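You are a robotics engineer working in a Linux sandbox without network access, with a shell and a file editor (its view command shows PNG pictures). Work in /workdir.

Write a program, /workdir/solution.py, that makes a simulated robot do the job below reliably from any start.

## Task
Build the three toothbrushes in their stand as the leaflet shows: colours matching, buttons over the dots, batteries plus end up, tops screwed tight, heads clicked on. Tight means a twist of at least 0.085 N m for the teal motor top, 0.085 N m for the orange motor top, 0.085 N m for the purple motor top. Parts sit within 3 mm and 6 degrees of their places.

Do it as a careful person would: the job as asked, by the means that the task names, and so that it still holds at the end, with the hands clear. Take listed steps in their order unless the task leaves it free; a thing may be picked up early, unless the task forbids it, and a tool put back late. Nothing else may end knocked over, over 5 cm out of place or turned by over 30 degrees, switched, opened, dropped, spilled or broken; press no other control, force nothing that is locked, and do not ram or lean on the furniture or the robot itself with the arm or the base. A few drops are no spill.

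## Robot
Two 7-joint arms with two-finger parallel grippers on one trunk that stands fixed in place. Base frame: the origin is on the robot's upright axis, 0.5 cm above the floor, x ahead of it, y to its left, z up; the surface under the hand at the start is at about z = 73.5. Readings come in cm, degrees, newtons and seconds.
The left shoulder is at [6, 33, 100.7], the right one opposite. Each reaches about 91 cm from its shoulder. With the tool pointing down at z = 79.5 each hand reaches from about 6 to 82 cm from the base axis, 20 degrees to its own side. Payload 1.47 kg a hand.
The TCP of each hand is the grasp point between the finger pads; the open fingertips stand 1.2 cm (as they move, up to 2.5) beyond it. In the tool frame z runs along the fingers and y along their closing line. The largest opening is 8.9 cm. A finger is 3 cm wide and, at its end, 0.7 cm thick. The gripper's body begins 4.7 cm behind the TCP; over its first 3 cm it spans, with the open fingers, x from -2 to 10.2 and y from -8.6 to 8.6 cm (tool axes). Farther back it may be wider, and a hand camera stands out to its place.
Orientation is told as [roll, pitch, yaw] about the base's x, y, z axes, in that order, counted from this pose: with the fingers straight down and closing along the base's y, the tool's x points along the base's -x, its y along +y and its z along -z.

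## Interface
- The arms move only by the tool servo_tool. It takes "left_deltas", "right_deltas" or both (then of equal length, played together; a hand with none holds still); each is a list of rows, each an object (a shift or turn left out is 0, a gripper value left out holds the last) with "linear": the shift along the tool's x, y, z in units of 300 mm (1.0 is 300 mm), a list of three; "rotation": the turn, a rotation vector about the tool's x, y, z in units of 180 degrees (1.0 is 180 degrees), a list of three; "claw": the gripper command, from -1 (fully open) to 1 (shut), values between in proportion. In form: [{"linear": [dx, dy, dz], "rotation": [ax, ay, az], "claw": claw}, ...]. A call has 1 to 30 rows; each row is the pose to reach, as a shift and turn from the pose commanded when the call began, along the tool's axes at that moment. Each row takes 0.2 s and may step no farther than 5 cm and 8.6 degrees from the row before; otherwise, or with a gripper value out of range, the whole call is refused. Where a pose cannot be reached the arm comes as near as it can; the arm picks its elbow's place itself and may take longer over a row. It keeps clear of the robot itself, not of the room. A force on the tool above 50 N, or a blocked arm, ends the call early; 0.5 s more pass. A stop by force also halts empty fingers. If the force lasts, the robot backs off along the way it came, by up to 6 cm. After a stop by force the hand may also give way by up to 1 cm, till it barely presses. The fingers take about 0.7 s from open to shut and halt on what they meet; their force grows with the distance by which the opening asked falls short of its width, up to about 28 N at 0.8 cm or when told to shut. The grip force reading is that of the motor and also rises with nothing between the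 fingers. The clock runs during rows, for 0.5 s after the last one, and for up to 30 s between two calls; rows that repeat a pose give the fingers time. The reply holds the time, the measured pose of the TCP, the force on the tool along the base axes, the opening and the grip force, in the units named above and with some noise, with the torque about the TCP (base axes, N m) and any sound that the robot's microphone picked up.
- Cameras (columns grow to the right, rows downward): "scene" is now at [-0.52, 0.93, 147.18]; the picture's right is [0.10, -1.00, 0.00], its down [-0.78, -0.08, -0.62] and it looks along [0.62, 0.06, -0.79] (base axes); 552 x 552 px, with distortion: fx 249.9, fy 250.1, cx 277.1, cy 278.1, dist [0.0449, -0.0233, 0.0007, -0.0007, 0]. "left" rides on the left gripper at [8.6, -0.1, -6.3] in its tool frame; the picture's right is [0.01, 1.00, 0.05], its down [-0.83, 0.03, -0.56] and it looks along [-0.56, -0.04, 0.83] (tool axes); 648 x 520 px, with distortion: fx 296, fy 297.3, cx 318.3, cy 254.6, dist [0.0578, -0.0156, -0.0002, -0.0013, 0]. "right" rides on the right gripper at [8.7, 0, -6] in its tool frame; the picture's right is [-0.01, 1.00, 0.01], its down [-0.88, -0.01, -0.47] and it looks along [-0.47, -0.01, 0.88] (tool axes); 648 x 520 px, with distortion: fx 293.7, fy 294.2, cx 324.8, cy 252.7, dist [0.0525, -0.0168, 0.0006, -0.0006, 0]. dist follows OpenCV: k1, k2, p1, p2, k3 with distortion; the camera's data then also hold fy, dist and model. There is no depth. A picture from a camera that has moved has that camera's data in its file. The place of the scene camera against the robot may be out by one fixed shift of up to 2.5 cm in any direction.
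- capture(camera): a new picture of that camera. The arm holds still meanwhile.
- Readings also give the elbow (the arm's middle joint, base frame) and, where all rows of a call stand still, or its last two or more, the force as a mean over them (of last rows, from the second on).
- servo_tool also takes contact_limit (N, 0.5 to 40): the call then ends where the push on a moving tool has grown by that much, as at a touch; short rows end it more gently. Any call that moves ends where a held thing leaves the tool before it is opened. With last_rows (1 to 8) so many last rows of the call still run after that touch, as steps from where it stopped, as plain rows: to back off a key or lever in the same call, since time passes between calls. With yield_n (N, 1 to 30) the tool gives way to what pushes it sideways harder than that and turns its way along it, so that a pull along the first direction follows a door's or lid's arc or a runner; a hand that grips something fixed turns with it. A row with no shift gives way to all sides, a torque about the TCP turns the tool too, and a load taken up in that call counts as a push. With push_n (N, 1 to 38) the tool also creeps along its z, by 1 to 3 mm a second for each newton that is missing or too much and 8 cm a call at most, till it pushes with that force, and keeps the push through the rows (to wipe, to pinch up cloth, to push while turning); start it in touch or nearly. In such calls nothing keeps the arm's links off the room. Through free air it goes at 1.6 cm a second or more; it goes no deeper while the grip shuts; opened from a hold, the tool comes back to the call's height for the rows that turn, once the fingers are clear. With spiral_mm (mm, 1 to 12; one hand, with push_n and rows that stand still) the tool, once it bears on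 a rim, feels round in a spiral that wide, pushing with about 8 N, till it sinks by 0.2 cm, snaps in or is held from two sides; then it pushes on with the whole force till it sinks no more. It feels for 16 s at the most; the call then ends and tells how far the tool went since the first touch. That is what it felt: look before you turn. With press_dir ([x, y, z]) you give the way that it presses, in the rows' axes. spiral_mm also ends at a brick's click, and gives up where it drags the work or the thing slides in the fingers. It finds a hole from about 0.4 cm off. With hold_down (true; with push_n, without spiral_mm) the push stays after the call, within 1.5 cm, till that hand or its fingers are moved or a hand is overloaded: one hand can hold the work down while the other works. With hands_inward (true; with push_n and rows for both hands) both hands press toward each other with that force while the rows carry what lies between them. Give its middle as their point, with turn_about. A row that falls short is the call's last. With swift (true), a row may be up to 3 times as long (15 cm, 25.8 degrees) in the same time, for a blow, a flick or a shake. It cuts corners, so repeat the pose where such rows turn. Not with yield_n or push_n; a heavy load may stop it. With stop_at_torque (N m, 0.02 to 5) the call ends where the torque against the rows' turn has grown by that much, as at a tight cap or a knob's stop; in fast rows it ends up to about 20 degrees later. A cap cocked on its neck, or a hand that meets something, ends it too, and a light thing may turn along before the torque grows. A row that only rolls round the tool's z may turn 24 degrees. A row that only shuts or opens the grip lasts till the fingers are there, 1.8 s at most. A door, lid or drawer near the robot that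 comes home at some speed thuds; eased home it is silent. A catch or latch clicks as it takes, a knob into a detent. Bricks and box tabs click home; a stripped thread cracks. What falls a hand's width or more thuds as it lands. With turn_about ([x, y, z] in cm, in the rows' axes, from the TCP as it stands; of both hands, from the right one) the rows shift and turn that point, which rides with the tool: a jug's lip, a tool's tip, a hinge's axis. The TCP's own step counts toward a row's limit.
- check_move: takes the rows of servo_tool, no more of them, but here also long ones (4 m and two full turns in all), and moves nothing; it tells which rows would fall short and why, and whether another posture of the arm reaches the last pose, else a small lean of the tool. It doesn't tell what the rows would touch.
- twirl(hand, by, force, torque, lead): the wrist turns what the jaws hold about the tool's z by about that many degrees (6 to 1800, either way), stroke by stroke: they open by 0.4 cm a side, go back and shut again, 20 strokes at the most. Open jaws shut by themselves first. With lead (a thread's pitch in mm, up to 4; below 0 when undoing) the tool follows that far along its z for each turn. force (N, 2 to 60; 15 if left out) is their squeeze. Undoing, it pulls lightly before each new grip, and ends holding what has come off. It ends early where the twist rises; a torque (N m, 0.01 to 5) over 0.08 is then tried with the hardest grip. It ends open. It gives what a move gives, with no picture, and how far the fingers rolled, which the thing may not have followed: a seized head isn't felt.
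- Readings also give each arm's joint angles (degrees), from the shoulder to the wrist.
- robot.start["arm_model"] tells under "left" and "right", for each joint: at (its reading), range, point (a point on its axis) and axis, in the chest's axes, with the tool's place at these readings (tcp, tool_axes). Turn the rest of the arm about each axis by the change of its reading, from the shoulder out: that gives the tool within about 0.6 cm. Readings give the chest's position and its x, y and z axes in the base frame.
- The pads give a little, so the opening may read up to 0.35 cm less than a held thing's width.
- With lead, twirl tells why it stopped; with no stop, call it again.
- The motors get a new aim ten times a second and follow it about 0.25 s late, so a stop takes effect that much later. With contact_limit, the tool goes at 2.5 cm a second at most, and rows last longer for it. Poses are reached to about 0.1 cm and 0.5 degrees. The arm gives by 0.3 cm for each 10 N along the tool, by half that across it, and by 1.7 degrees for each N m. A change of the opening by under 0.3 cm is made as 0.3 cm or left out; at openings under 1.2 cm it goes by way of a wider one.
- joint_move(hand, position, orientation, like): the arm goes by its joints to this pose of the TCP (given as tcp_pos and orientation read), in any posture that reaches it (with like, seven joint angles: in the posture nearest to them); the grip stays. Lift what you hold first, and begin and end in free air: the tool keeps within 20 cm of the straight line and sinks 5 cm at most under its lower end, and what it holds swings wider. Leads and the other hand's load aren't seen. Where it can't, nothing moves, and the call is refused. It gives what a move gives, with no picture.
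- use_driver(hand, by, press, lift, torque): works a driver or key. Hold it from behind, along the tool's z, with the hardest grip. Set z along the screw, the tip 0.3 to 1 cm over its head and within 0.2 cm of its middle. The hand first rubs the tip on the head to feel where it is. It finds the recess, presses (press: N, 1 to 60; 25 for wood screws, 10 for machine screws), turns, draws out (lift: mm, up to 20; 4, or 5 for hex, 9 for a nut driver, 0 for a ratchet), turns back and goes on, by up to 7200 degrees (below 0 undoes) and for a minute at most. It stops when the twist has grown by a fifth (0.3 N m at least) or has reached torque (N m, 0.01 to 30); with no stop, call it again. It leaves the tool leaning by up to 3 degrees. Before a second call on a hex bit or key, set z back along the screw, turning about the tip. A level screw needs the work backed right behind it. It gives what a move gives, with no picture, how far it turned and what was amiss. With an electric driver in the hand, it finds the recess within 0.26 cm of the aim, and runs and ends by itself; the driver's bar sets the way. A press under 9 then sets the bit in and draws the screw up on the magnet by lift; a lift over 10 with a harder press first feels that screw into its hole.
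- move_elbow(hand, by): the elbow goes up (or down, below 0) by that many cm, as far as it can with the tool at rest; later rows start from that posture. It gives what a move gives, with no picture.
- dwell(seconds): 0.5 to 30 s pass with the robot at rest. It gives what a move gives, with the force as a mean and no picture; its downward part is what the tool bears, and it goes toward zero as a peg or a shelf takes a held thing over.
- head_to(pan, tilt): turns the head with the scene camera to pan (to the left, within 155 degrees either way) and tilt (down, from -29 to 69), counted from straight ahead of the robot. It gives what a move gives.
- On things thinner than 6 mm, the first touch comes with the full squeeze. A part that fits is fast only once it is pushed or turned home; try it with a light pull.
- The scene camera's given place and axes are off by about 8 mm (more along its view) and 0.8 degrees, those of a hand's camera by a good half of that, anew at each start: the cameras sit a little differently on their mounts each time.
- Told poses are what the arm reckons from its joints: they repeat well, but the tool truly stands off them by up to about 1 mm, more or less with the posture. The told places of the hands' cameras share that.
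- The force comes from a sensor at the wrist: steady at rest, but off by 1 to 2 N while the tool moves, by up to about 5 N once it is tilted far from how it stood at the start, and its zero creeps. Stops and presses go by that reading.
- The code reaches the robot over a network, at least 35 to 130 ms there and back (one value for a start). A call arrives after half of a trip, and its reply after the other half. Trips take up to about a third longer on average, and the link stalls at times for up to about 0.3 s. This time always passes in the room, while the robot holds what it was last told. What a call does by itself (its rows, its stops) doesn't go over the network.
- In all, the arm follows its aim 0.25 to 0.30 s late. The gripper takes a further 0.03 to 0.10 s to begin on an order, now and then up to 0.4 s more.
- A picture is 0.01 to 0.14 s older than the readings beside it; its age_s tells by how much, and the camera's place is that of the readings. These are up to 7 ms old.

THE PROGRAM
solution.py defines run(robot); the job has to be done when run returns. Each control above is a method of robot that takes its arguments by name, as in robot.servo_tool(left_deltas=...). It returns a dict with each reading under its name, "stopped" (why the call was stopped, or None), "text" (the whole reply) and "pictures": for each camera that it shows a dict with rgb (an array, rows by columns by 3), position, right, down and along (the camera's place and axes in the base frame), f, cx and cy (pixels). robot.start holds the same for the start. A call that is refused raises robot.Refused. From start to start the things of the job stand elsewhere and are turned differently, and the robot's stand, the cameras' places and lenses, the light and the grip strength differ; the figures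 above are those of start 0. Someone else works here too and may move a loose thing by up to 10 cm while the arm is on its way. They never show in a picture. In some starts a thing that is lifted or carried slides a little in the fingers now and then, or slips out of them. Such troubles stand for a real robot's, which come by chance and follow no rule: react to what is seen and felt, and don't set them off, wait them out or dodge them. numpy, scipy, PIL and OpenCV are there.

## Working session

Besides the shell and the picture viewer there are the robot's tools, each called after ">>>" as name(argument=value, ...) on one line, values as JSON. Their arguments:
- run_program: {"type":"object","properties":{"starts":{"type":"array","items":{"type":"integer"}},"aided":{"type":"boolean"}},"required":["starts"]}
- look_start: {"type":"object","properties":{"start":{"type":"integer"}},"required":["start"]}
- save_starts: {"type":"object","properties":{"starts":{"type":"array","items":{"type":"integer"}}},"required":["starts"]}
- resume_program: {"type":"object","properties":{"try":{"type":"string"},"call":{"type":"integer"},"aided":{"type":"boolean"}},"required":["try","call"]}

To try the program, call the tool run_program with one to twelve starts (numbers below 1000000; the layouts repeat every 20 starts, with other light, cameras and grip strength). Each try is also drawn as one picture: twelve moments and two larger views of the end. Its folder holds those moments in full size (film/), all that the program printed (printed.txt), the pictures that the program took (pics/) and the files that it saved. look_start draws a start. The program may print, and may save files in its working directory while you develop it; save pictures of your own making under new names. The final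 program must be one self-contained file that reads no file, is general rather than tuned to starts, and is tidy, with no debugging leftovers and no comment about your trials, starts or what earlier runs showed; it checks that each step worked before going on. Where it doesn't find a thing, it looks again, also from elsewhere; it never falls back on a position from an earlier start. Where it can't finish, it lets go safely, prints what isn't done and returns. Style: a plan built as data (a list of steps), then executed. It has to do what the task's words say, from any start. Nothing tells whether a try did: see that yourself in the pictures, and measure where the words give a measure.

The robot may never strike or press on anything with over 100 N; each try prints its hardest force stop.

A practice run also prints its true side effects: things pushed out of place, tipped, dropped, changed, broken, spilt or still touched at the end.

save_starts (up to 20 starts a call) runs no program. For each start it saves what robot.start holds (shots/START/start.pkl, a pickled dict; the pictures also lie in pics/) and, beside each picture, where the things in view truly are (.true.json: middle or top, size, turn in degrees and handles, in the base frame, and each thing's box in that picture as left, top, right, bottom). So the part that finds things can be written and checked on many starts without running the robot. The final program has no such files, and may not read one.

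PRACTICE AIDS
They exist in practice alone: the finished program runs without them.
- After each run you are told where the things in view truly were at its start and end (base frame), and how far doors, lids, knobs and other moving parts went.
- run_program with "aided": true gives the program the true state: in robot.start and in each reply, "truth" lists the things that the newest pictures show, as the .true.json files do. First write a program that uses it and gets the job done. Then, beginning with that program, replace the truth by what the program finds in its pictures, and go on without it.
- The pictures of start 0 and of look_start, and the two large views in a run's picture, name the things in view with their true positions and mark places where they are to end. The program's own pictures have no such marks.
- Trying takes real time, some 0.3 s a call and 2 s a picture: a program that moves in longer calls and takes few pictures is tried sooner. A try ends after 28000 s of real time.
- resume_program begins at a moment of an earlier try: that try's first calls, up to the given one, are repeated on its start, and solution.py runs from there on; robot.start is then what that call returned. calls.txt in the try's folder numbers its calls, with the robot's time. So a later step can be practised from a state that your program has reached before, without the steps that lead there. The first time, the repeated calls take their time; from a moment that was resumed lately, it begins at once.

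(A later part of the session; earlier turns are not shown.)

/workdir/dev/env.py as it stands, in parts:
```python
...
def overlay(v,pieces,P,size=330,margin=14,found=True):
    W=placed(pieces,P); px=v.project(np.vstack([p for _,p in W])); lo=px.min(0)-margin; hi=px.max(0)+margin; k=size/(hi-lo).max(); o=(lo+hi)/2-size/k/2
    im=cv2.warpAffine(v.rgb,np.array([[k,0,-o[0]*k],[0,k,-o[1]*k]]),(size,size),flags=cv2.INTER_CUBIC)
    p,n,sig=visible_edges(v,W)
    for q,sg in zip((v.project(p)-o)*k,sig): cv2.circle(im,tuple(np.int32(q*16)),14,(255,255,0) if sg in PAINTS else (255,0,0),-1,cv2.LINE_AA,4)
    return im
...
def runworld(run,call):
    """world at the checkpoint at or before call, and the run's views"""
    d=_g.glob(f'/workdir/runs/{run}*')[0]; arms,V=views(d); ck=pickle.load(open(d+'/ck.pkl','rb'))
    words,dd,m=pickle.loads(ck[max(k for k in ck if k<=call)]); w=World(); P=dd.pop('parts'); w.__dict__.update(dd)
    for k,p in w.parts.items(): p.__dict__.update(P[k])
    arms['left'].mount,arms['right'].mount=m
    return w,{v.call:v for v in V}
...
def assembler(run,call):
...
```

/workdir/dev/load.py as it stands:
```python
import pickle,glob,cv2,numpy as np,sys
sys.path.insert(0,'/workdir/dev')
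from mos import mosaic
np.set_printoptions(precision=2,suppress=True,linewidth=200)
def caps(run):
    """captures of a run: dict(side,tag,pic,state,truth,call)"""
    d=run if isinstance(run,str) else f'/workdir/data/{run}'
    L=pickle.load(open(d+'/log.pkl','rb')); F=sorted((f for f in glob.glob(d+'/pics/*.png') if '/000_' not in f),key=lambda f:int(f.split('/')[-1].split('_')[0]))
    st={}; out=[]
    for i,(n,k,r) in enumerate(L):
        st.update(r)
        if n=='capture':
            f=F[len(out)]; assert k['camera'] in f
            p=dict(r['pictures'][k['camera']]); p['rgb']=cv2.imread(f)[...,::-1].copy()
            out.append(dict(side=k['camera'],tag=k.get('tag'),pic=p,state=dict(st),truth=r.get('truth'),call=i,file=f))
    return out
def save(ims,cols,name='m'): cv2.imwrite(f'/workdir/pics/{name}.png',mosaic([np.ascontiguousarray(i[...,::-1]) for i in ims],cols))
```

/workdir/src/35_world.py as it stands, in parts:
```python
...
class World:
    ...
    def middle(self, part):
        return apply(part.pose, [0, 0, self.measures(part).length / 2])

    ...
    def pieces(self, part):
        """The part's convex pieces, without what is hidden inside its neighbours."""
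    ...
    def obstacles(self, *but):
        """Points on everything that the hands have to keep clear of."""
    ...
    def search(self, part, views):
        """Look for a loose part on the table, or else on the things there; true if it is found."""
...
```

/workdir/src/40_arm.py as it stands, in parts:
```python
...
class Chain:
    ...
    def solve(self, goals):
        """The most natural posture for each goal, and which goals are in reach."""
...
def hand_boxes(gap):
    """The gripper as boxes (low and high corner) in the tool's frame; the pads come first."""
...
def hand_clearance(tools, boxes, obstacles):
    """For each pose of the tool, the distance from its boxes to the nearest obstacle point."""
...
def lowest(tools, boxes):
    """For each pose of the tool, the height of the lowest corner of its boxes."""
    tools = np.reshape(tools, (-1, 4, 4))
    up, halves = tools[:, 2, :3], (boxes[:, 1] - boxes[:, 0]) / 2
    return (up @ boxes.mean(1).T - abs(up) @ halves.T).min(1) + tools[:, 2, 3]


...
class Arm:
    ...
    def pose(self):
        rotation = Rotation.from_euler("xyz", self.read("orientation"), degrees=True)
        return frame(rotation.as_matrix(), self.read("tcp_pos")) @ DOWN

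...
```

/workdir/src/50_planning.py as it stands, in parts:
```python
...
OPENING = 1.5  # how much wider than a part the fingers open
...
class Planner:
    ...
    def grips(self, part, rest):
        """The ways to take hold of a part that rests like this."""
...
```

>>> run_program(starts=[132,133,134,135,136,137,138,139,146,148,151,145], aided=true)

```text
start 132: the program ran to its end; ended at 898 s after 569 calls; force stops 0; side effects: tb handle purple is still touched; picture: runs/027_start132/film.png
truly, at the start (base frame, cm): toothbrush stand middle [51.8, -1.4, 75.3], turned -96.0 degrees; teal toothbrush handle middle [32.8, 0.7, 77.3], turned -66.0 degrees; toothbrush battery middle [67.5, 20.2, 76.0], turned -65.0 degrees; orange toothbrush handle middle [40.3, 1.2, 77.3], turned -71.0 degrees; toothbrush battery middle [35.5, 25.0, 76.0], turned -123.0 degrees; purple toothbrush handle middle [64.9, 6.8, 77.3], turned -8.0 degrees; toothbrush battery middle [53.8, 32.2, 76.0], turned -47.0 degrees; teal motor top middle [58.7, -15.5, 74.6], turned 140.0 degrees; teal brush head middle [58.9, -27.2, 78.2], turned -114.0 degrees; orange motor top middle [46.1, -43.4, 74.6], turned 68.0 degrees; orange brush head middle [58.4, -36.1, 78.2], turned -95.0 degrees; purple motor top middle [37.9, -6.0, 74.6], turned 157.0 degrees; purple brush head middle [59.4, -30.5, 78.2], turned -55.0 degrees; battery block middle [59.4, 23.9, 76.0], turned -107.0 degrees; peg block middle [58.1, -32.7, 74.6], turned -91.0 degrees
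truly, at the end (base frame, cm): toothbrush stand middle [51.8, -1.4, 75.3], turned -96.0 degrees; teal toothbrush handle middle [52.9, 6.4, 79.0], turned -98.0 degrees; toothbrush battery middle [52.9, 6.5, 81.5], turned -105.0 degrees; orange toothbrush handle middle [52.2, -1.4, 79.0], turned -96.0 degrees; toothbrush battery middle [52.2, -1.4, 81.5], turned 178.0 degrees; purple toothbrush handle middle [34.3, -49.2, 95.5], turned -135.0 degrees; toothbrush battery middle [34.1, -49.0, 98.0], turned 105.0 degrees; teal motor top middle [58.7, -15.5, 74.6], turned 140.0 degrees; teal brush head middle [58.9, -27.2, 78.2], turned -114.0 degrees; orange motor top middle [46.1, -43.4, 74.6], turned 68.0 degrees; orange brush head middle [58.4, -36.1, 78.2], turned -95.0 degrees; purple motor top middle [37.9, -6.0, 74.6], turned 157.0 degrees; purple brush head middle [59.4, -30.5, 78.2], turned -55.0 degrees; peg block middle [58.1, -32.7, 74.6], turned -91.0 degrees; battery block middle [59.4, 23.9, 76.0], turned -107.0 degrees
Not done: put the purple brush's battery in, plus end up; set the teal brush's t

start 133: the program crashed; ended at 968 s after 644 calls; force stops 0; side effects: tb top orange is still touched; picture: runs/027_start133/film.png
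truly, at the start (base frame, cm): toothbrush stand middle [49.6, -0.9, 76.2], turned 118.0 degrees; teal toothbrush handle middle [33.6, 22.6, 78.3], turned -104.0 degrees; toothbrush battery middle [38.1, 20.5, 77.0], turned -38.0 degrees; orange toothbrush handle middle [66.6, 3.7, 78.3], turned 90.0 degrees; toothbrush battery middle [45.5, 17.8, 77.0], turned 107.0 degrees; purple toothbrush handle middle [69.9, 21.6, 78.3], turned 158.0 degrees; toothbrush battery middle [53.6, 30.6, 77.0], turned 26.0 degrees; teal motor top middle [39.1, -20.1, 75.6], turned -148.0 degrees; teal brush head middle [72.8, -27.3, 79.2], turned -74.0 degrees; orange motor top middle [59.6, -38.1, 75.6], turned -159.0 degrees; orange brush head middle [69.7, -22.5, 79.2], turned -87.0 degrees; purple motor top middle [41.0, -27.7, 75.6], turned -128.0 degrees; purple brush head middle [71.6, -33.4, 79.2], turned -87.0 degrees; battery block middle [55.5, 20.2, 75.3], turned -60.0 degrees; peg block middle [72.2, -27.3, 75.6], turned -87.0 degrees
truly, at the end (base frame, cm): toothbrush stand middle [49.6, -0.9, 76.2], turned 118.0 degrees; teal toothbrush handle middle [52.9, -8.2, 80.0], turned 119.0 degrees; toothbrush battery middle [49.2, -1.1, 82.6], turned -79.0 degrees; orange toothbrush handle middle [49.2, -1.1, 80.0], turned 118.0 degrees; purple toothbrush handle middle [45.4, 5.9, 80.0], turned 122.0 degrees; toothbrush battery middle [45.5, 6.0, 82.6], turned 27.0 degrees; teal motor top middle [52.9, -8.2, 86.0], turned 59.0 degrees; teal brush head middle [72.8, -27.3, 79.2], turned -74.0 degrees; orange motor top middle [40.7, -12.7, 80.3], turned -37.0 degrees; orange brush head middle [69.7, -22.5, 79.2], turned -87.0 degrees; purple motor top middle [41.0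, -27.7, 75.6], turned -128.0 degrees; peg block middle [72.2, -27.3, 75.6], turned -87.0 degrees; battery block middle [55.5, 20.2, 75.3], turned -60.0 degrees; leaflet middle [86.1, -9.1, 87.6], turned -86.0 degrees
Traceback (most recent call last):
  File "solution.py", line 1867, in run
    try: _run(_Proxy(robot))
         ~~~~^^^^^^^^^^^^^^^
  File "solution.py", line 1834, in run
    undone = execute(assembler, PREPARATION) or execute(assembler, assembly_plan(assembler.world))
                                                ~~~~~~~^^^^^^^^^^^^^^^^^^^^^^^^^^^^^^^^^^^^^^^^^^^
  File "solution.py", line 1826, in execute
    attempt(assembler, LET_GO)
    ~~~~~~~^^^^^^^^^^^^^^^^^^^
  File "solution.py", line 1812, in attempt
    assembler.free_hands()
    ~~~~~~~~~~~~~~~~~~~~^^
  File "solution.py", line 1763, in free_hands
    self.set_down(arm.held, self.planner.way_out(arm))
    ~~~~~~~~~~~~~^^^^^^^^^^^^^^^^^^^^^^^^^^^^^^^^^^^^^
  File "solution.py", line 1629, in set_down
    self.check_hold(arm)
    ~~~~~~~~~~~~~~~^^^^^
  File "solution.py", line 1612, in check_hold
    move = slippage(placed(self.world.pieces(arm.held), arm.hold), arm.hold_view, view)
  File "solution.py", line 368, in slippage
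    scores = likeness(swivel, shifts) - norm(shifts, axis=1) / 10 - abs(angle) / 150
             ~~~~~~~~^^^^^^^^^^^^^^^^
  File "solution.py", line 363, in likeness
    return (sample(after.edges, pixels) * edges).sum((1, 2)) / (1 + (edges ** 2).sum())
           ~~~~~~~~~~~~~~~~~~~~~~~~~~~~~~~~~~~~~~~~~^^^^^^^^
numpy.exceptions.AxisError: axis 2 is out of bounds for array of dimension 2

During handling of the above exception, another exception occurred:

Traceback (most recent call last):
  File "solution.py", line 1869, in run
    import traceback; dbg('CRASH',traceback.format_exc(-3)); print('CRASH',repr(e)[:100])
                                                             ~~~~~^^^^^^^^^^^^^^^^^^^^^^^
TypeError: _droptest.<locals>.<lambda>() takes 1 positional argument but 2 were given

start 134: the program ran to its end; ended at 2235 s after 1559 calls; force stops 0; side effects: none; picture: runs/027_start134/film.png
truly, at the start (base frame, cm): toothbrush stand middle [67.2, -14.8, 76.1], turned -155.0 degrees; teal toothbrush handle middle [50.9, 25.2, 78.0], turned -20.0 degrees; toothbrush battery middle [44.1, -7.7, 76.8], turned -120.0 degrees; orange toothbrush handle middle [54.9, 24.4, 78.0], turned 97.0 degrees; toothbrush battery middle [58.7, 8.3, 76.8], turned -122.0 degrees; purple toothbrush handle middle [41.8, 1.7, 78.0], turned -81.0 degrees; toothbrush battery middle [57.8, 14.9, 76.8], turned 96.0 degrees; teal motor top middle [46.8, -20.3, 75.5], turned -111.0 degrees; teal brush head middle [71.4, -40.9, 78.8], turned -54.0 degrees; orange motor top middle [66.3, -24.8, 75.5], turned 180.0 degrees; orange brush head middle [67.1, -36.9, 78.8], turned -57.0 degrees; purple motor top middle [56.8, -27.6, 75.5], turned 148.0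 degrees; purple brush head middle [66.3, -31.1, 78.8], turned -61.0 degrees; battery block middle [70.0, 20.4, 75.2], turned -141.0 degrees; peg block middle [68.5, -36.9, 75.5], turned -61.0 degrees
truly, at the end (base frame, cm): toothbrush stand middle [67.3, -14.8, 76.1], turned -155.0 degrees; teal toothbrush handle middle [74.0, -12.1, 79.5], turned -154.0 degrees; orange toothbrush handle middle [67.4, -15.1, 79.5], turned -156.0 degrees; purple toothbrush handle middle [60.8, -18.2, 79.5], turned -155.0 degrees; teal motor top middle [74.0, -12.1, 85.0], turned -176.0 degrees; teal brush head middle [70.5, -31.3, 74.9], turned -138.0 degrees; orange motor top middle [67.4, -15.1, 85.0], turned 19.0 degrees; orange brush head middle [67.2, -36.9, 78.8], turned -58.0 degrees; purple motor top middle [60.8, -18.2, 85.0], turned 61.0 degrees; purple brush head middle [55.1, -13.4, 75.1], turned -20.0 degrees
Not done: set the teal brush's head on; click the teal brush's head home; set th

start 135: the program ran to its end; ended at 1691 s after 1162 calls; force stops 0; side effects: none; picture: runs/027_start135/film.png
truly, at the start (base frame, cm): toothbrush stand middle [46.8, 7.5, 75.2], turned -1.0 degrees; teal toothbrush handle middle [37.9, 22.6, 77.1], turned -74.0 degrees; toothbrush battery middle [42.6, 29.6, 75.9], turned -121.0 degrees; orange toothbrush handle middle [34.7, 42.1, 77.1], turned -93.0 degrees; toothbrush battery middle [58.3, 39.3, 75.9], turned -49.0 degrees; purple toothbrush handle middle [40.1, 36.7, 77.1], turned 43.0 degrees; toothbrush battery middle [58.5, 23.3, 75.9], turned 120.0 degrees; teal motor top middle [44.5, -7.7, 74.6], turned 8.0 degrees; teal brush head middle [44.1, -20.2, 78.0], turned -48.0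 degrees; orange motor top middle [56.6, -14.2, 74.6], turned -172.0 degrees; orange brush head middle [45.2, -22.7, 78.0], turned -27.0 degrees; purple motor top middle [59.1, -20.5, 74.6], turned 39.0 degrees; purple brush head middle [39.1, -19.6, 78.0], turned -26.0 degrees; battery block middle [51.6, 30.8, 74.4], turned -80.0 degrees; peg block middle [42.6, -21.1, 74.7], turned -40.0 degrees; leaflet middle [77.6, 14.6, 86.8], turned -73.0 degrees
truly, at the end (base frame, cm): toothbrush stand middle [46.8, 7.5, 75.2], turned -1.0 degrees; teal toothbrush handle middle [39.6, 8.1, 78.6], turned -2.0 degrees; orange toothbrush handle middle [46.9, 7.9, 78.6], turned -3.0 degrees; purple toothbrush handle middle [54.1, 7.7, 78.6], turned -1.0 degrees; teal motor top middle [39.6, 8.1, 84.0], turned 149.0 degrees; teal brush head middle [44.1, -20.2, 78.0], turned -48.0 degrees; orange motor top middle [46.9, 7.9, 84.0], turned 3.0 degrees; orange brush head middle [50.5, 7.6, 86.7], turned 0.0 degrees; purple motor top middle [54.2, 7.7, 84.1], turned -27.0 degrees; purple brush head middle [54.2, 7.5, 88.6], turned -1.0 degrees; battery block middle [51.6, 30.8, 74.4], turned -80.0 degrees; peg block middle [42.6, -21.1, 74.7], turned -40.0 degrees
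Not done: set the orange brush's head on; click the orange brush's head home; se

start 136: the program ran to its end; ended at 1692 s after 1017 calls; force stops 0; side effects: none; picture: runs/027_start136/film.png
truly, at the start (base frame, cm): toothbrush stand middle [62.7, -0.9, 75.2], turned -60.0 degrees; teal toothbrush handle middle [40.7, 27.7, 76.9], turned 154.0 degrees; toothbrush battery middle [40.5, 15.2, 75.8], turned -16.0 degrees; orange toothbrush handle middle [42.7, 19.7, 76.9], turned 46.0 degrees; toothbrush battery middle [52.3, 11.3, 75.8], turned 13.0 degrees; purple toothbrush handle middle [63.4, 32.9, 76.9], turned -91.0 degrees; toothbrush battery middle [33.5, 26.4, 75.8], turned 89.0 degrees; teal motor top middle [55.7, -47.7, 74.6], turned -152.0 degrees; teal brush head middle [43.4, -14.7, 77.8], turned -50.0 degrees; orange motor top middle [66.0, -25.2, 74.6], turned 97.0 degrees; orange brush head middle [47.6, -21.3, 77.8], turned -28.0 degrees; purple motor top middle [46.7, 1.1, 74.6], turned 166.0 degrees; purple brush head middle [50.7, -23.5, 77.8], turned -71.0 degrees; battery block middle [57.5, 25.2, 75.8], turned -40.0 degrees; peg block middle [48.4, -19.9, 74.7], turned -64.0 degrees; leaflet middle [84.9, -8.1, 86.8], turned -78.0 degrees
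truly, at the end (base frame, cm): toothbrush stand middle [62.7, -0.9, 75.2], turned -60.0 degrees; teal toothbrush handle middle [59.6, 5.3, 78.4], turned -61.0 degrees; orange toothbrush handle middle [63.1, -0.7, 78.4], turned -61.0 degrees; purple toothbrush handle middle [66.5, -6.7, 78.4], turned -60.0 degrees; teal motor top middle [59.6, 5.3, 83.7], turned -44.0 degrees; teal brush head middle [59.4, 5.2, 88.0], turned -60.0 degrees; orange motor top middle [63.1, -0.7, 83.7], turned -55.0 degrees; orange brush head middle [62.9, -0.8, 88.0], turned -59.0 degrees; purple motor top middle [66.5, -6.7, 83.7], turned -47.0 degrees; purple brush head middle [66.4, -6.8, 88.0], turned -59.0 degrees; battery block middle [57.5, 25.2, 75.8], turned -40.0 degrees; peg block middle [48.4, -19.9, 74.7], turned -64.0 degrees
All done.

start 137: the program ran to its end; ended at 1613 s after 1144 calls; force stops 0; side effects: none; picture: runs/027_start137/film.png
truly, at the start (base frame, cm): toothbrush stand middle [46.0, 7.0, 76.0], turned 175.0 degrees; teal toothbrush handle middle [47.6, -17.3, 77.8], turned -145.0 degrees; toothbrush battery middle [66.4, 32.8, 76.7], turned 12.0 degrees; orange toothbrush handle middle [49.2, 36.8, 77.8], turned -59.0 degrees; toothbrush battery middle [68.8, -6.9, 76.7], turned 126.0 degrees; purple toothbrush handle middle [33.2, 19.5, 77.8], turned -104.0 degrees; toothbrush battery middle [43.0, -1.0, 76.7], turned -132.0 degrees; teal motor top middle [53.5, -2.7, 75.5], turned 96.0 degrees; teal brush head middle [55.4, -21.7, 78.7], turned -73.0 degrees; orange motor top middle [33.7, -14.8, 75.4], turned -136.0 degrees; orange brush head middle [59.8, -24.6, 78.7], turned -55.0 degrees; purple motor top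 middle [41.5, -23.1, 75.5], turned 106.0 degrees; purple brush head middle [63.4, -30.9, 78.7], turned -29.0 degrees; battery block middle [61.3, 24.9, 75.2], turned -37.0 degrees
truly, at the end (base frame, cm): toothbrush stand middle [46.0, 7.0, 76.0], turned 175.0 degrees; teal toothbrush handle middle [52.9, 6.0, 79.3], turned 177.0 degrees; orange toothbrush handle middle [45.9, 6.7, 79.3], turned 174.0 degrees; purple toothbrush handle middle [39.0, 7.2, 79.3], turned 174.0 degrees; teal motor top middle [52.9, 6.0, 84.6], turned 169.0 degrees; teal brush head middle [52.9, 6.3, 89.0], turned 174.0 degrees; orange motor top middle [46.0, 6.7, 84.6], turned 157.0 degrees; orange brush head middle [47.0, 9.0, 79.1], turned -176.0 degrees; purple motor top middle [39.0, 7.2, 84.6], turned 144.0 degrees; purple brush head middle [63.4, -30.9, 78.7], turned -29.0 degrees; peg block middle [60.8, -25.6, 75.5], turned -55.0 degrees; battery block middle [61.3, 24.9, 75.2], turned -37.0 degrees
Not done: set the orange brush's head on; click the orange brush's head home; se

start 138: the program ran to its end; ended at 1789 s after 1162 calls; force stops 0; side effects: none; picture: runs/027_start138/film.png
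truly, at the start (base frame, cm): toothbrush stand middle [49.8, -20.4, 76.2], turned -125.0 degrees; teal toothbrush handle middle [64.4, -13.8, 78.2], turned -91.0 degrees; toothbrush battery middle [62.5, -2.7, 77.0], turned 79.0 degrees; orange toothbrush handle middle [41.8, 25.2, 78.2], turned 5.0 degrees; toothbrush battery middle [51.5, -3.0, 77.0], turned 171.0 degrees; purple toothbrush handle middle [35.1, 10.7, 78.2], turned 123.0 degrees; toothbrush battery middle [64.9, 3.8, 77.0], turned 85.0 degrees; teal motor top middle [61.4, -33.0, 75.6], turned 66.0 degrees; teal brush head middle [52.9, -34.5, 79.2], turned -77.0 degrees; orange motor top middle [35.7, -36.6, 75.6], turned 175.0 degrees; orange brush head middle [48.1, -42.9, 79.2], turned -118.0 degrees; purple motor top middle [33.1, -23.3, 75.6], turned -48.0 degrees; purple brush head middle [51.1, -39.5, 79.2], turned -84.0 degrees; peg block middle [51.3, -40.5, 75.7], turned -115.0 degrees; battery block middle [50.8, 9.7, 75.3], turned -105.0 degrees; leaflet middle [77.3, -24.3, 87.6], turned -94.0 degrees
truly, at the end (base frame, cm): toothbrush stand middle [49.7, -20.4, 76.2], turned -126.0 degrees; teal toothbrush handle middle [54.5, -14.3, 79.9], turned -124.0 degrees; orange toothbrush handle middle [50.1, -20.6, 79.9], turned -125.0 degrees; purple toothbrush handle middle [45.5, -27.0, 79.9], turned -124.0 degrees; teal motor top middle [54.5, -14.3, 85.8], turned 156.0 degrees; teal brush head middle [54.4, -14.2, 90.7], turned -126.0 degrees; orange motor top middle [50.1, -20.6, 85.8], turned -122.0 degrees; orange brush head middle [49.9, -20.5, 90.7], turned -125.0 degrees; purple motor top middle [45.5, -27.0, 85.8], turned 82.0 degrees; purple brush head middle [45.3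, -26.9, 90.6], turned -126.0 degrees; peg block middle [51.3, -40.5, 75.7], turned -115.0 degrees
All done.

start 139: the program ran to its end; ended at 2094 s after 1452 calls; force stops 0; side effects: none; picture: runs/027_start139/film.png
truly, at the start (base frame, cm): toothbrush stand middle [71.8, -5.1, 75.1], turned 12.0 degrees; teal toothbrush handle middle [78.3, 11.9, 77.0], turned 84.0 degrees; toothbrush battery middle [49.6, 18.5, 75.9], turned 108.0 degrees; orange toothbrush handle middle [52.3, 5.1, 77.0], turned -167.0 degrees; toothbrush battery middle [52.2, 26.3, 75.9], turned -19.0 degrees; purple toothbrush handle middle [70.7, 12.7, 77.0], turned -179.0 degrees; toothbrush battery middle [57.6, 19.8, 75.9], turned 167.0 degrees; teal motor top middle [55.6, -26.2, 74.5], turned 52.0 degrees; teal brush head middle [65.8, -23.9, 78.0], turned -99.0 degrees; orange motor top middle [51.2, -16.0, 74.5], turned -128.0 degrees; orange brush head middle [68.7, -21.4, 78.0], turned -116.0 degrees; purple motor top middle [64.2, -34.8, 74.5], turned -107.0 degrees; purple brush head middle [71.5, -16.3, 78.0], turned -123.0 degrees; peg block middle [69.7, -19.2, 74.6], turned -117.0 degrees
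truly, at the end (base frame, cm): toothbrush stand middle [71.9, -5.1, 75.1], turned 12.0 degrees; teal toothbrush handle middle [64.4, -6.2, 78.7], turned 10.0 degrees; orange toothbrush handle middle [71.8, -4.7, 78.7], turned 11.0 degrees; purple toothbrush handle middle [79.2, -3.2, 78.7], turned 11.0 degrees; toothbrush battery middle [64.4, -6.3, 81.1], turned 139.0 degrees; teal motor top middle [64.4, -6.2, 84.4], turned -58.0 degrees; teal brush head middle [64.5, -6.4, 89.1], turned 12.0 degrees; orange motor top middle [71.8, -4.7, 84.4], turned -179.0 degrees; orange brush head middle [71.8, -4.9, 89.1], turned 11.0 degrees; purple motor top middle [79.2, -3.2, 84.4], turned 78.0 degrees; purple brush head middle [79.2, -3.4, 89.1], turned 12.0 degrees
All done.

start 146: the program ran to its end; ended at 1480 s after 974 calls; force stops 0; side effects: none; picture: runs/027_start146/film.png
truly, at the start (base frame, cm): toothbrush stand middle [36.5, 1.4, 75.8], turned 104.0 degrees; teal toothbrush handle middle [52.0, 37.6, 77.7], turned -158.0 degrees; toothbrush battery middle [48.6, 4.7, 76.5], turned 96.0 degrees; orange toothbrush handle middle [50.8, -2.3, 77.7], turned -151.0 degrees; toothbrush battery middle [39.9, 27.9, 76.5], turned 18.0 degrees; purple toothbrush handle middle [54.1, -5.7, 77.7], turned 137.0 degrees; toothbrush battery middle [45.9, -5.1, 76.5], turned -157.0 degrees; teal motor top middle [49.5, -18.8, 75.2], turned -132.0 degrees; teal brush head middle [60.1, -22.6, 78.7], turned -88.0 degrees; orange motor top middle [48.6, 12.0, 75.2], turned 15.0 degrees; orange brush head middle [60.0, -12.5, 78.7], turned -93.0 degrees; purple motor top middle [55.2, -36.1, 75.2], turned 47.0 degrees; purple brush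 head middle [61.6, -15.2, 78.7], turned -88.0 degrees; battery block middle [51.3, 23.6, 74.9], turned -85.0 degrees; peg block middle [61.7, -18.1, 75.3], turned -89.0 degrees; leaflet middle [80.8, -11.5, 87.3], turned -77.0 degrees
truly, at the end (base frame, cm): toothbrush stand middle [36.5, 1.4, 75.8], turned 104.0 degrees; teal toothbrush handle middle [37.8, -5.9, 79.3], turned 104.0 degrees; orange toothbrush handle middle [36.1, 1.3, 79.3], turned 104.0 degrees; purple toothbrush handle middle [34.4, 8.5, 79.3], turned 104.0 degrees; teal motor top middle [37.8, -5.9, 84.9], turned -168.0 degrees; teal brush head middle [38.0, -5.8, 89.5], turned 102.0 degrees; orange motor top middle [36.1, 1.3, 84.9], turned -173.0 degrees; orange brush head middle [36.3, 1.4, 89.5], turned 103.0 degrees; purple motor top middle [34.4, 8.5, 84.9], turned -171.0 degrees; purple brush head middle [34.6, 8.6, 89.5], turned 104.0 degrees; battery block middle [51.3, 23.6, 74.9], turned -85.0 degrees
All done.

start 148: the program ran to its end; ended at 1399 s after 873 calls; force stops 0; side effects: none; picture: runs/027_start148/film.png
truly, at the start (base frame, cm): toothbrush stand middle [61.0, -3.1, 74.9], turned -61.0 degrees; teal toothbrush handle middle [44.8, 9.5, 76.7], turned 51.0 degrees; toothbrush battery middle [35.3, 17.1, 75.6], turned 47.0 degrees; orange toothbrush handle middle [49.2, 11.2, 76.7], turned 28.0 degrees; toothbrush battery middle [63.4, 10.6, 75.6], turned -39.0 degrees; purple toothbrush handle middle [38.3, -6.0, 76.7], turned -60.0 degrees; toothbrush battery middle [46.8, -6.3, 75.6], turned 91.0 degrees; teal motor top middle [53.4, -16.7, 74.3], turned -76.0 degrees; teal brush head middle [53.6, -23.0, 77.7], turned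 -79.0 degrees; orange motor top middle [72.8, -43.2, 74.3], turned 84.0 degrees; orange brush head middle [59.5, -31.4, 77.7], turned -71.0 degrees; purple motor top middle [42.6, -38.1, 74.3], turned -71.0 degrees; purple brush head middle [58.5, -27.4, 77.7], turned -54.0 degrees; peg block middle [57.5, -28.8, 74.4], turned -70.0 degrees; battery block middle [64.9, 23.9, 75.5], turned -76.0 degrees
truly, at the end (base frame, cm): toothbrush stand middle [61.1, -3.1, 74.9], turned -61.0 degrees; teal toothbrush handle middle [58.0, 3.4, 78.2], turned -60.0 degrees; orange toothbrush handle middle [61.4, -2.9, 78.2], turned -61.0 degrees; toothbrush battery middle [58.0, 3.4, 80.6], turned -18.0 degrees; purple toothbrush handle middle [64.9, -9.3, 78.2], turned -61.0 degrees; teal motor top middle [53.3, -1.3, 74.3], turned -145.0 degrees; teal brush head middle [47.7, -9.4, 76.5], turned -7.0 degrees; orange motor top middle [61.4, -2.9, 83.7], turned 63.0 degrees; orange brush head middle [59.5, -31.4, 77.7], turned -71.0 degrees; purple motor top middle [64.9, -9.3, 83.7], turned 61.0 degrees; purple brush head middle [38.3, 10.2, 76.5], turned 115.0 degrees; peg block middle [57.5, -28.8, 74.4], turned -70.0 degrees
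Not done: set the teal brush's top on; screw the teal brush's top tight; turn th

start 151: the program ran to its end; ended at 2275 s after 1487 calls; force stops 0; side effects: none; picture: runs/027_start151/film.png
truly, at the start (base frame, cm): toothbrush stand middle [61.6, -7.0, 76.1], turned -18.0 degrees; teal toothbrush handle middle [86.4, 5.5, 78.0], turned 66.0 degrees; toothbrush battery middle [69.0, 27.3, 76.9], turned -72.0 degrees; orange toothbrush handle middle [64.4, 31.8, 78.0], turned -24.0 degrees; toothbrush battery middle [64.6, 3.2, 76.9], turned 129.0 degrees; purple toothbrush handle middle [57.4, 21.8, 78.0], turned 67.0 degrees; toothbrush battery middle [70.5, 15.6, 76.9], turned -35.0 degrees; teal motor top middle [82.3, -35.9, 75.5], turned -101.0 degrees; teal brush head middle [62.2, -27.5, 79.0], turned -125.0 degrees; orange motor top middle [51.1, -31.9, 75.5], turned 157.0 degrees; orange brush head middle [64.7, -21.5, 79.0], turned -123.0 degrees; purple motor top middle [74.6, -20.4, 75.5], turned -159.0 degrees; purple brush head middle [59.1, -30.3, 79.0], turned -118.0 degrees; peg block middle [62.7, -25.0, 75.6], turned -127.0 degrees
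truly, at the end (base frame, cm): toothbrush stand middle [61.7, -7.0, 76.1], turned -19.0 degrees; teal toothbrush handle middle [54.8, -4.2, 79.6], turned -20.0 degrees; orange toothbrush handle middle [61.8, -6.6, 79.6], turned -19.0 degrees; purple toothbrush handle middle [68.9, -9.0, 79.6], turned -18.0 degrees; teal motor top middle [54.8, -4.2, 85.2], turned -100.0 degrees; teal brush head middle [54.7, -4.4, 89.9], turned -18.0 degrees; orange motor top middle [61.8, -6.6, 85.2], turned 139.0 degrees; orange brush head middle [61.8, -6.8, 89.9], turned -20.0 degrees; purple motor top middle [68.9, -9.0, 85.2], turned -62.0 degrees; purple brush head middle [68.8, -9.2, 89.9], turned -18.0 degrees
All done.

start 145: the program ran to its end; ended at 2406 s after 1492 calls; force stops 0; side effects: none; picture: runs/027_start145/film.png
truly, at the start (base frame, cm): toothbrush stand middle [34.1, -11.9, 74.9], turned -52.0 degrees; teal toothbrush handle middle [43.6, 26.6, 76.8], turned -9.0 degrees; toothbrush battery middle [31.6, 31.8, 75.6], turned -45.0 degrees; orange toothbrush handle middle [32.5, 19.0, 76.8], turned -7.0 degrees; toothbrush battery middle [25.6, 11.5, 75.6], turned 179.0 degrees; purple toothbrush handle middle [36.3, 24.2, 76.8], turned -38.0 degrees; toothbrush battery middle [37.5, 16.1, 75.6], turned 80.0 degrees; teal motor top middle [32.7, -31.0, 74.2], turned -135.0 degrees; teal brush head middle [51.2, -28.1, 77.7], turned -113.0 degrees; orange motor top middle [53.9, -4.1, 74.2], turned -127.0 degrees; orange brush head middle [53.1, -25.5, 77.7], turned -108.0 degrees; purple motor top middle [53.1, -15.7, 74.2], turned -110.0 degrees; purple brush head middle [51.3, -31.6, 77.7], turned -131.0 degrees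; battery block middle [54.1, 16.4, 73.9], turned -81.0 degrees; peg block middle [51.4, -28.2, 74.2], turned -113.0 degrees; leaflet middle [72.5, 1.5, 86.3], turned -90.0 degrees
truly, at the end (base frame, cm): toothbrush stand middle [34.1, -11.8, 74.9], turned -52.0 degrees; teal toothbrush handle middle [29.7, -5.5, 78.5], turned -51.0 degrees; orange toothbrush handle middle [34.4, -11.5, 78.5], turned -50.0 degrees; purple toothbrush handle middle [39.3, -17.8, 78.5], turned -53.0 degrees; teal motor top middle [29.7, -5.5, 84.3], turned 16.0 degrees; teal brush head middle [29.5, -5.6, 89.2], turned -52.0 degrees; orange motor top middle [34.4, -11.6, 84.3], turned 139.0 degrees; orange brush head middle [34.3, -11.7, 89.2], turned -52.0 degrees; purple motor top middle [39.3, -17.8, 84.3], turned -55.0 degrees; purple brush head middle [39.1, -17.9, 89.2], turned -52.0 degrees; peg block middle [51.4, -28.2, 74.2], turned -113.0 degrees
All done.
```

```bash
cd /workdir && cat runs/027*/dbg.txt | grep TOUCH | sed "s/ brush's//" | cut -d' ' -f5-8 | tr '\n' ';'; echo; for s in 132 133 134 135 137 148; do ./sm 027_start$s "SETBACK|FUMBLE|OVERSEAT" 110 | grep -v fumbled | sed -E 's/ [0-9]+s\]/]/; s/SETBACK //; s/the //g' | tail -11; done
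```

```text
battery 55 -0.28 -0.03;battery 55 -0.32 -0.07;battery 85 -0.20 0.05;battery 55 -0.27 -0.03;battery 55 -0.25 -0.01;battery 75 -0.23 0.01;battery 65 -0.25 -0.01;battery 85 -0.24 0.01;battery 65 -0.25 -0.01;head -85 -0.27 -0.02;head 75 -0.25 -0.01;battery 65 -0.09 0.16;head 65 -0.11 0.18;
=== 027_start132
[246] FUMBLE orange battery [ 0. -0. -0.]
[350] FUMBLE purple battery [-0.07 -1.32 -0.  ]
[477] seat of purple battery has moved
[492] something lies where purple battery was to be set down
[507] something lies where purple battery was to be set down
[522] something lies where purple battery was to be set down
[537] something lies where purple battery was to be set down
[552] something lies where purple battery was to be set down
[567] something lies where purple battery was to be set down
=== 027_start133
[269] OVERSEAT [ 0. -0.  0.]
[272] FUMBLE purple battery [ 0. -0. -0.]
[350] FUMBLE teal top [ 0.  0. -0.]
[548] OVERSEAT [-0.23 -0.44  0.  ]
[551] FUMBLE orange top [ 0.  0. -0.]
[568] something lies where orange top was to be set down
[588] something lies where orange top was to be set down
[607] something lies where orange top was to be set down
[623] something lies where orange top was to be set down
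[168] OVERSEAT [-2.49 -0.27  0.  ]
[171] FUMBLE orange handle [ 0.  0. -0.]
[275] orange handle slipped out of fingers
[382] FUMBLE purple handle [ 0.1  -0.07 -0.  ]
[486] FUMBLE teal battery [ 0. -0. -0.]
[616] FUMBLE purple battery [ 0. -0. -0.]
[755] FUMBLE teal top [ 0.  0. -0.]
[1204] teal head slipped out of fingers
[1279] FUMBLE teal head [-0.58  4.04 -0.  ]
[1392] FUMBLE orange head [ 0.07  2.76 -0.  ]
[1541] FUMBLE purple head [ 5.88 -2.32 -0.  ]
=== 027_start135
[174] FUMBLE teal handle [ 0. -0. -0.]
[381] OVERSEAT [2.01 1.48 0.  ]
[384] FUMBLE purple top [-0.  0. -0.]
[588] FUMBLE orange top [-0.  0. -0.]
[945] OVERSEAT [0.48 0.14 0.  ]
[948] FUMBLE orange head [-0.  0. -0.]
[1034] orange head is not to be seen
[1092] orange head is not to be seen
[1150] orange head is not to be seen
=== 027_start137
[138] FUMBLE orange handle [-0. -0. -0.]
[781] OVERSEAT [1.13 2.23 0.  ]
[784] FUMBLE orange head [-0. -0. -0.]
[913] orange head is not to be seen
[1021] orange head is not to be seen
[1129] orange head is not to be seen
=== 027_start148
[200] OVERSEAT [-0.  0.  0.]
[203] FUMBLE purple battery [-0.  0. -0.]
[313] FUMBLE teal battery [-0.97 -6.69 -0.  ]
[665] FUMBLE teal top [ 0.  0. -0.]
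[776] FUMBLE teal head [ 1.66  0.8  -0.  ]
[818] something lies where purple head was to be set down
[861] FUMBLE purple head [ 0. -0. -0.]
```

```bash
cd /workdir && f(){ echo "--- $1"; ./dg 027_start$1 $2 $3 170 | grep -v " stand \|fumbled"; }; f 132 350 495; f 133 551 590; f 148 665 820 | grep -v "hold\|there\|gripped\|front"; f 134 1170 1400 | grep -v "hold\|there\|gripped\|front"
```

```text
--- 132
[350 567s] FUMBLE purple battery [-0.07 -1.32 -0.  ]
[400 625s] search purple battery 0 12 0.82 ERR[-0.11 -0.05  0.04] tilt 90.0/90
[408 640s] confirm purple battery 2 0.80 0.72  moved [ 0.02 -0.05 -0.01] [ 0.    0.   -1.27] ERR[-0.07 -0.05  0.03] tilt 90.0/90
[408 640s] route purple battery [(2.7, 'left', 55, False, array([40., 14.]))]
[413 650s] there purple battery False 0.82 ERR[-0.07 -0.05  0.03] tilt 90.0/90
[415 656s] TOUCH purple battery 55 -0.28 -0.03 [0.2, 0.4, 0.6]
[418 659s] gap purple battery 1.44 1.48 28.10 [0.4, 0.5, -0.6]
[420 660s] gripped ERR[-0.01  0.04  0.04] tilt 90.1/90
[427 670s] hold purple battery [0.3  0.4  1.46] [0. 0. 0.] 0.00 before ERR[-0.05 -0.06  0.03] tilt 0.2/0 after ERR[-0.05 -0.06  0.03] tilt 0.2/0
[429 676s] lowered purple battery [ 0.07 -0.01  0.01] [0.0, -0.3, 1.2] ERR[-0.02 -0.01  0.05] tilt 0.2/0
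[439 692s] confirm purple battery 2 0.94 0.80  moved [ 0.1   0.04 -0.  ] [ 0.    0.   -3.84] ERR[0.   0.04 0.03] tilt 0.0/0
[439 692s] route purple battery [(0.1, 'right', 0, True, array([51.43, -9.35]))]
[445 705s] there purple battery False 0.92 ERR[0.   0.04 0.03] tilt 0.0/0
[447 710s] gap purple battery 1.48 1.48 28.10 [-1.1, 0.0, 0.1]
[449 711s] gripped ERR[-0.02  0.05 -0.01] tilt 0.1/1
[454 718s] hold purple battery [0.44 0.65 2.11] [0. 0. 0.] 0.00 before ERR[-0.06  0.09 -0.01] tilt 0.1/0 after ERR[-0.06  0.09 -0.01] tilt 0.1/0
[454 718s] there purple handle False 0.77 ERR[ 0.03  0.05 -0.04] yaw 0.2 tilt 0.0/0
[456 728s] lowered purple battery [0.01 0.01 0.4 ] [-1.1, 0.2, 0.1] ERR[0.04 0.05 0.03] tilt 0.1/0
[465 740s] confirm purple battery 2 0.67 0.72 ASKEW moved [-0.61  0.15 -0.  ] [ 2.62  7.28 -0.29] ERR[-0.36  0.17 -0.01] tilt 7.7/0
[465 740s] inspect purple battery [-0.09 -0.62 -0.  ] [-4.37  7.39 89.56]
[465 740s] route purple battery [(2.4, 'right', 0, True, array([51.41, -9.26]))]
[469 749s] there purple battery False 0.89 ERR[-0.36  0.17 -0.01] tilt 7.7/0
[471 754s] gap purple battery 1.95 1.48 27.70 [-0.9, 0.2, 0.4]
[473 755s] gripped ERR[-0.27  0.11  0.01] tilt 7.7/1
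[477 760s] hold purple battery [0.86 0.86 0.  ] [0. 0. 0.] 0.00 before ERR[-0.25  0.16 -0.07] tilt 0.1/8 after ERR[-0.25  0.16 -0.07] tilt 0.1/8
[477 760s] there purple handle False 0.15 ERR[-0.69  0.24 -6.04] yaw -0.7 tilt 0.0/8
[477 760s] SETBACK the seat of the purple battery has moved
[490 778s] hold purple battery [0.63 0.63 0.  ] [0. 0. 0.] 0.00 before ERR[ 0.1  -0.15 -0.06] tilt 0.2/8 after ERR[ 0.1  -0.15 -0.06] tilt 0.2/8
[492 784s] lowered purple battery [0.04 0.01 3.76] [-0.9, -0.1, -0.2] ERR[ 0.13 -0.09 -0.1 ] tilt 0.2/8
[492 784s] SETBACK something lies where the purple battery was to be set down
--- 133
[551 846s] FUMBLE orange top [ 0.  0. -0.]
[566 867s] SLID orange top [0.08 0.1  7.15] [-0.07  0.   -0.06] 2.00 before ERR[ 0.72 -0.73  3.62] tilt 0.1/27 after ERR[ 0.59 -0.6   3.58] tilt 2.0/27
[568 872s] lowered orange top [-0.06  0.04  3.74] [0.3, 2.2, -0.3] ERR[ 0.74 -0.56  3.56] tilt 0.6/26
[568 872s] SETBACK something lies where the orange top was to be set down
[581 889s] REFUSED joint_move it found no way there; nothing moved [ 24.08  13.47  -2.93 140.23 -83.69 -57.25  29.74]
[586 895s] hold orange top [0.7 0.7 0. ] [0. 0. 0.] 0.00 before ERR[-0.    1.    3.49] tilt 0.1/25 after ERR[-0.    1.    3.49] tilt 0.1/25
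[588 898s] lowered orange top [-0.05  0.02  3.76] [-0.2, -0.3, 2.0] ERR[-0.04  1.02  3.46] tilt 0.2/26
[588 898s] SETBACK something lies where the orange top was to be set down
--- 148
[665 1084s] FUMBLE teal top [ 0.  0. -0.]
[716 1141s] search teal top 0 12 0.97 ERR[ 0.02 -0.04 -0.03] tilt 98.3/99
[723 1154s] confirm teal top 2 0.95 0.85  moved [ 0.01 -0.    0.01] [-0.   -0.    0.08] ERR[ 0.03 -0.04 -0.03] tilt 98.3/99
[729 1168s] confirm teal head 2 0.97 0.87  moved [ 0.01 -0.02 -0.01] [ 0.    0.   -1.73] ERR[-0.08  0.04 -0.01] yaw -0.3 tilt 0.0/0
[729 1168s] route teal head [(2.0, 'right', 0, False, array([ 46., -10.]))]
[735 1179s] gap teal head 1.04 1.16 28.30 [0.2, -1.4, 0.2]
[745 1195s] lowered teal head [ 0.03  0.02 -0.06] [0.4, -1.6, 0.3] ERR[-0.06 -0.03 -0.14] yaw -0.1 tilt 0.2/0
[754 1208s] confirm teal top 2 0.95 0.85  moved [-0.01 -0.   -0.  ] [ 0.   -0.   -0.25] ERR[ 0.02 -0.04 -0.03] tilt 98.3/99
[760 1222s] confirm teal head 2 0.94 0.84  moved [0.03 0.   0.03] [ 0.    0.   -0.58] ERR[-0.07 -0.04 -0.05] yaw -0.6 tilt 0.0/0
[760 1222s] route teal head [(2.0, 'left', 0, False, array([ 46., -10.]))]
[768 1237s] gap teal head 1.08 1.16 27.60 [-0.1, -0.3, 1.0]
[774 1244s] HEARD thud
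[776 1246s] FUMBLE teal head [ 1.66  0.8  -0.  ]
[793 1267s] confirm teal top 2 0.96 0.86  moved [-0.02  0.03 -0.  ] [0.   0.   0.11] ERR[-0.   -0.01 -0.04] tilt 98.3/99
[802 1283s] confirm purple head 2 0.96 0.88  moved [ 0.    0.04 -0.01] [0.   0.   1.28] ERR[-0.03 -0.   -0.02] yaw 0.6 tilt 0.0/0
[802 1283s] route purple head [(2.4, 'right', 0, False, array([ 46., -10.]))]
[808 1296s] gap purple head 1.37 1.16 28.00 [0.4, -1.7, 1.3]
[818 1308s] lowered purple head [0.07 0.04 2.26] [-0.6, -1.2, 1.7] ERR[-0.12 -0.01 -0.02] yaw 0.8 tilt 0.2/1
[818 1308s] SETBACK something lies where the purple head was to be set down
--- 134
[1174 1659s] back 27.40 0.17 522.70 [(61.0, 85.0, 0), (-155.0, 79.5, 0), (-155.0, 76.1, 0)]
[1176 1662s] == turn the button of the purple handle over its dot cpu 98
[1187 1672s] confirm purple handle 2 0.81 0.67  moved [-0.02  0.05 -0.07] [ 0.19  0.18 -8.86] ERR[ 0.02 -0.   -0.03] yaw 0.9 tilt 0.3/0
[1187 1672s] inspect purple handle [ 0.01 -0.05 -0.09] [-0.25 -0.06  0.31]
[1187 1672s] == set the teal head on cpu 99
[1195 1686s] confirm teal head 2 0.96 0.87  moved [ 0.01  0.01 -0.02] [ 0.    0.   -2.01] ERR[0.01 0.03 0.11] yaw -0.1 tilt 0.0/0
[1195 1686s] route teal head [(3.4, 'right', 15, True, array([ 74.09, -12.21]))]
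[1201 1700s] gap teal head 1.35 1.16 27.60 [-0.2, 0.4, 0.3]
[1204 1702s] STOP servo_tool stopped in row 5 (right hand): the held thing left the tool; the commanded pose is now the measured one
[1204 1702s] SETBACK the teal head slipped out of the fingers
[1258 1760s] search teal head 0 12 0.97 
[1265 1775s] confirm teal head 2 0.97 0.88  moved [ 0.07 -0.05 -0.09] [ 0.    0.   -2.88] ERR[ 0.02 -0.06  0.07] yaw -0.6 tilt 0.0/0
[1265 1775s] route teal head [(3.3, 'right', 15, True, array([ 74.08, -12.19]))]
[1271 1789s] gap teal head 1.35 1.16 27.80 [-0.1, 0.7, 0.0]
[1279 1798s] FUMBLE teal head [-0.58  4.04 -0.  ]
[1332 1857s] search teal head 0 12 0.94 
[1339 1871s] confirm teal head 2 0.95 0.85  moved [ 0.02  0.   -0.03] [-0.   -0.    0.33] ERR[-0.01 -0.02  0.15] yaw 83.2 tilt 91.0/91
[1345 1885s] confirm purple head 2 0.97 0.84  moved [ 0.05  0.01 -0.08] [ 0.    0.   -3.79] ERR[-0.03 -0.    0.05] yaw -0.2 tilt 0.0/0
[1345 1885s] route purple head [(2.0, 'right', 0, False, array([50., -8.]))]
[1351 1896s] gap purple head 1.08 1.16 27.60 [-0.2, 0.8, 0.1]
[1361 1912s] lowered purple head [ 0.03  0.01 -0.04] [-0.2, 0.7, 0.7] ERR[ 0.02 -0.05  0.  ] yaw -0.0 tilt 0.2/0
[1372 1927s] confirm teal head 2 0.94 0.85  moved [-0.02 -0.01 -0.01] [-0.    0.   -0.16] ERR[-0.02 -0.03  0.15] yaw 83.0 tilt 91.0/91
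[1378 1942s] confirm orange head 2 0.95 0.85  moved [0.   0.   0.03] [ 0.    0.   -3.89] ERR[ 0.02 -0.06  0.09] yaw -1.1 tilt 0.0/0
[1378 1942s] route orange head [(2.0, 'right', 0, False, array([56.,  0.]))]
[1384 1954s] gap orange head 1.08 1.16 27.40 [0.1, 0.9, 0.2]
[1388 1958s] STOP servo_tool stopped in row 3 (right hand): the held thing left the tool; the commanded pose is now the measured one
[1392 1962s] FUMBLE orange head [ 0.07  2.76 -0.  ]
```

```bash
cd /workdir && cat runs/02[67]*/dbg.txt | grep ASKEW | sed "s/ brush's//" | cut -c1-170 | awk '$7>0.4'; ./py - <<'E'
from env import *
np.set_printoptions(precision=2,suppress=True,linewidth=200)
ims=[]
for r,c,key in(('027_start148',723,('top','teal')),('027_start134',1339,('head','teal'))):
    A,w,L=assembler(r,c); _,V=runworld(r,c); ks=sorted(k for k in V if k<=c)[-2:]; vs=[V[k] for k in ks]; p=w.parts[key]; print(w.search(p,vs),w.middle(p),p.pose[:3,2])
    ims+=[overlay(v,w.pieces(p),p.pose,margin=70) for v in vs]
    ob=w.obstacles(p)
    for g in A.planner.grips(p,p.pose):
        if g.arm.side=='right' and g.lean>40:
            T=p.pose@g.grasp; B=hand_boxes(g.width+OPENING); print(g.lean,g.arm.chain.solve([T])[1],hand_clearance([T],B[:4],ob),hand_clearance([T],B[4:],ob),lowest(T,B[4:])-w.table)
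save(ims,4)
E
```

```text
[238 340s] confirm orange head 2 0.66 0.81 ASKEW moved [-0.09  0.04  1.19] [ -2.93 -12.23   0.45] ERR[-0.02  0.04 -0.01] yaw -0.3 tilt 96.6/96
[443 640s] confirm purple head 2 0.57 0.61 ASKEW moved [-0.1   0.05  0.62] [  0.13 -10.34   2.75] ERR[-0.17 -0.01 -0.08] yaw -178.3 tilt 94.3/85
[349 480s] confirm purple head 2 0.71 0.82 ASKEW moved [-0.12 -0.    1.01] [-12.95  -4.34  -2.12] ERR[ 0.04 -0.05  0.04] yaw -0.9 tilt 97.7/97
[966 1396s] confirm purple battery 2 0.58 0.60 ASKEW moved [ 0.23  0.5  -1.35] [15.49  3.03  1.34] ERR[ 0.4   0.41 -0.56] tilt 74.2/90
[455 652s] confirm teal top 2 0.65 0.81 ASKEW moved [ 0.19  0.07 -0.37] [ 12.71 -10.74   4.93] ERR[-0.1  -0.07 -0.02] tilt 81.7/83
[236 355s] confirm orange head 2 0.46 0.69 ASKEW moved [-0.24 -0.03  1.07] [  7.02 -11.33   3.34] ERR[-0.09 -0.14 -0.03] yaw 72.6 tilt 104.3/102
[261 404s] confirm orange head 2 0.78 0.81 ASKEW moved [ 0.24 -0.14  0.22] [ 1.5  -3.16 -3.91] ERR[-0.   -0.07 -0.01] yaw 27.5 tilt 107.8/107
[337 492s] confirm purple head 2 0.64 0.70 ASKEW moved [-0.02  0.12  0.27] [ 0.12 10.86 -1.46] ERR[-0.05 -0.07 -0.32] yaw -179.5 tilt 94.9/94
[159 229s] confirm teal head 2 0.55 0.84 ASKEW moved [-0.4  -0.66  1.8 ] [ -2.55 -18.25  -7.3 ] ERR[-0.21 -0.1  -0.12] yaw 0.8 tilt 111.3/111
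[268 389s] confirm orange head 2 0.68 0.85 ASKEW moved [-0.27  0.08  1.  ] [-6.36 -8.89 -0.25] ERR[-0.04 -0.09 -0.18] yaw 38.3 tilt 101.9/102
[465 740s] confirm purple battery 2 0.67 0.72 ASKEW moved [-0.61  0.15 -0.  ] [ 2.62  7.28 -0.29] ERR[-0.36  0.17 -0.01] tilt 7.7/0
[143 218s] confirm teal handle 2 0.83 0.84 ASKEW moved [-0.18  0.25 -0.01] [ 2.21  1.81 -0.01] ERR[-0.02  0.06  0.04] yaw -0.0 tilt 2.9/0
[151 225s] confirm orange handle 2 0.84 0.85 ASKEW moved [ 0.   -0.27 -0.07] [-2.64  0.31  0.01] ERR[ 0.01 -0.13 -0.03] yaw 1.1 tilt 2.7/0
[149 240s] confirm orange handle 2 0.82 0.83 ASKEW moved [-0.27 -0.12 -0.1 ] [-1.28  2.5   0.  ] ERR[-0.09 -0.   -0.1 ] yaw 2.4 tilt 2.8/0
[224 317s] confirm orange handle 2 0.84 0.84 ASKEW moved [ 0.    0.25 -0.1 ] [ 2.66  0.05 -0.01] ERR[ 0.01  0.08 -0.05] yaw 0.5 tilt 2.7/0
[929 1433s] confirm purple top 2 0.74 0.75 ASKEW moved [-0.11  0.14  0.16] [2.48 4.04 0.01] ERR[-0.1  -0.02 -0.16] tilt 4.7/0
[674 1077s] confirm purple top 2 0.73 0.73 ASKEW moved [-0.2  -0.08  0.1 ] [-2.23  3.43 -0.02] ERR[ 0.01  0.07 -0.19] tilt 4.1/0
[225 327s] confirm orange handle 2 0.85 0.85 ASKEW moved [-0.08 -0.32 -0.07] [-2.41  1.16 -0.  ] ERR[ 0.01 -0.25 -0.05] yaw -0.4 tilt 2.7/0
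True [53.33 -1.34 74.27] [-0.72  0.68 -0.14]
45 [ True] [0.] [1.16] [-3.21]
55 [ True] [0.] [0.6] [-0.96]
65 [ True] [0.] [0.] [1.33]
75 [ True] [0.] [0.] [3.59]
85 [ True] [0.] [0.] [3.96]
98 [ True] [0.] [0.] [4.28]
110 [ True] [0.] [0.] [4.22]
125 [ True] [0.] [0.] [3.87]
True [ 70.29 -31.44  75.03] [-0.58  0.82 -0.02]
45 [ True] [0.] [0.] [-1.51]
55 [ True] [0.] [0.] [0.79]
65 [ True] [0.] [0.] [3.07]
75 [ True] [0.] [0.] [3.92]
85 [ True] [0.] [0.] [4.03]
98 [ True] [0.] [0.] [4.03]
110 [ True] [0.] [0.] [3.86]
125 [False] [0.] [0.] [3.43]
```

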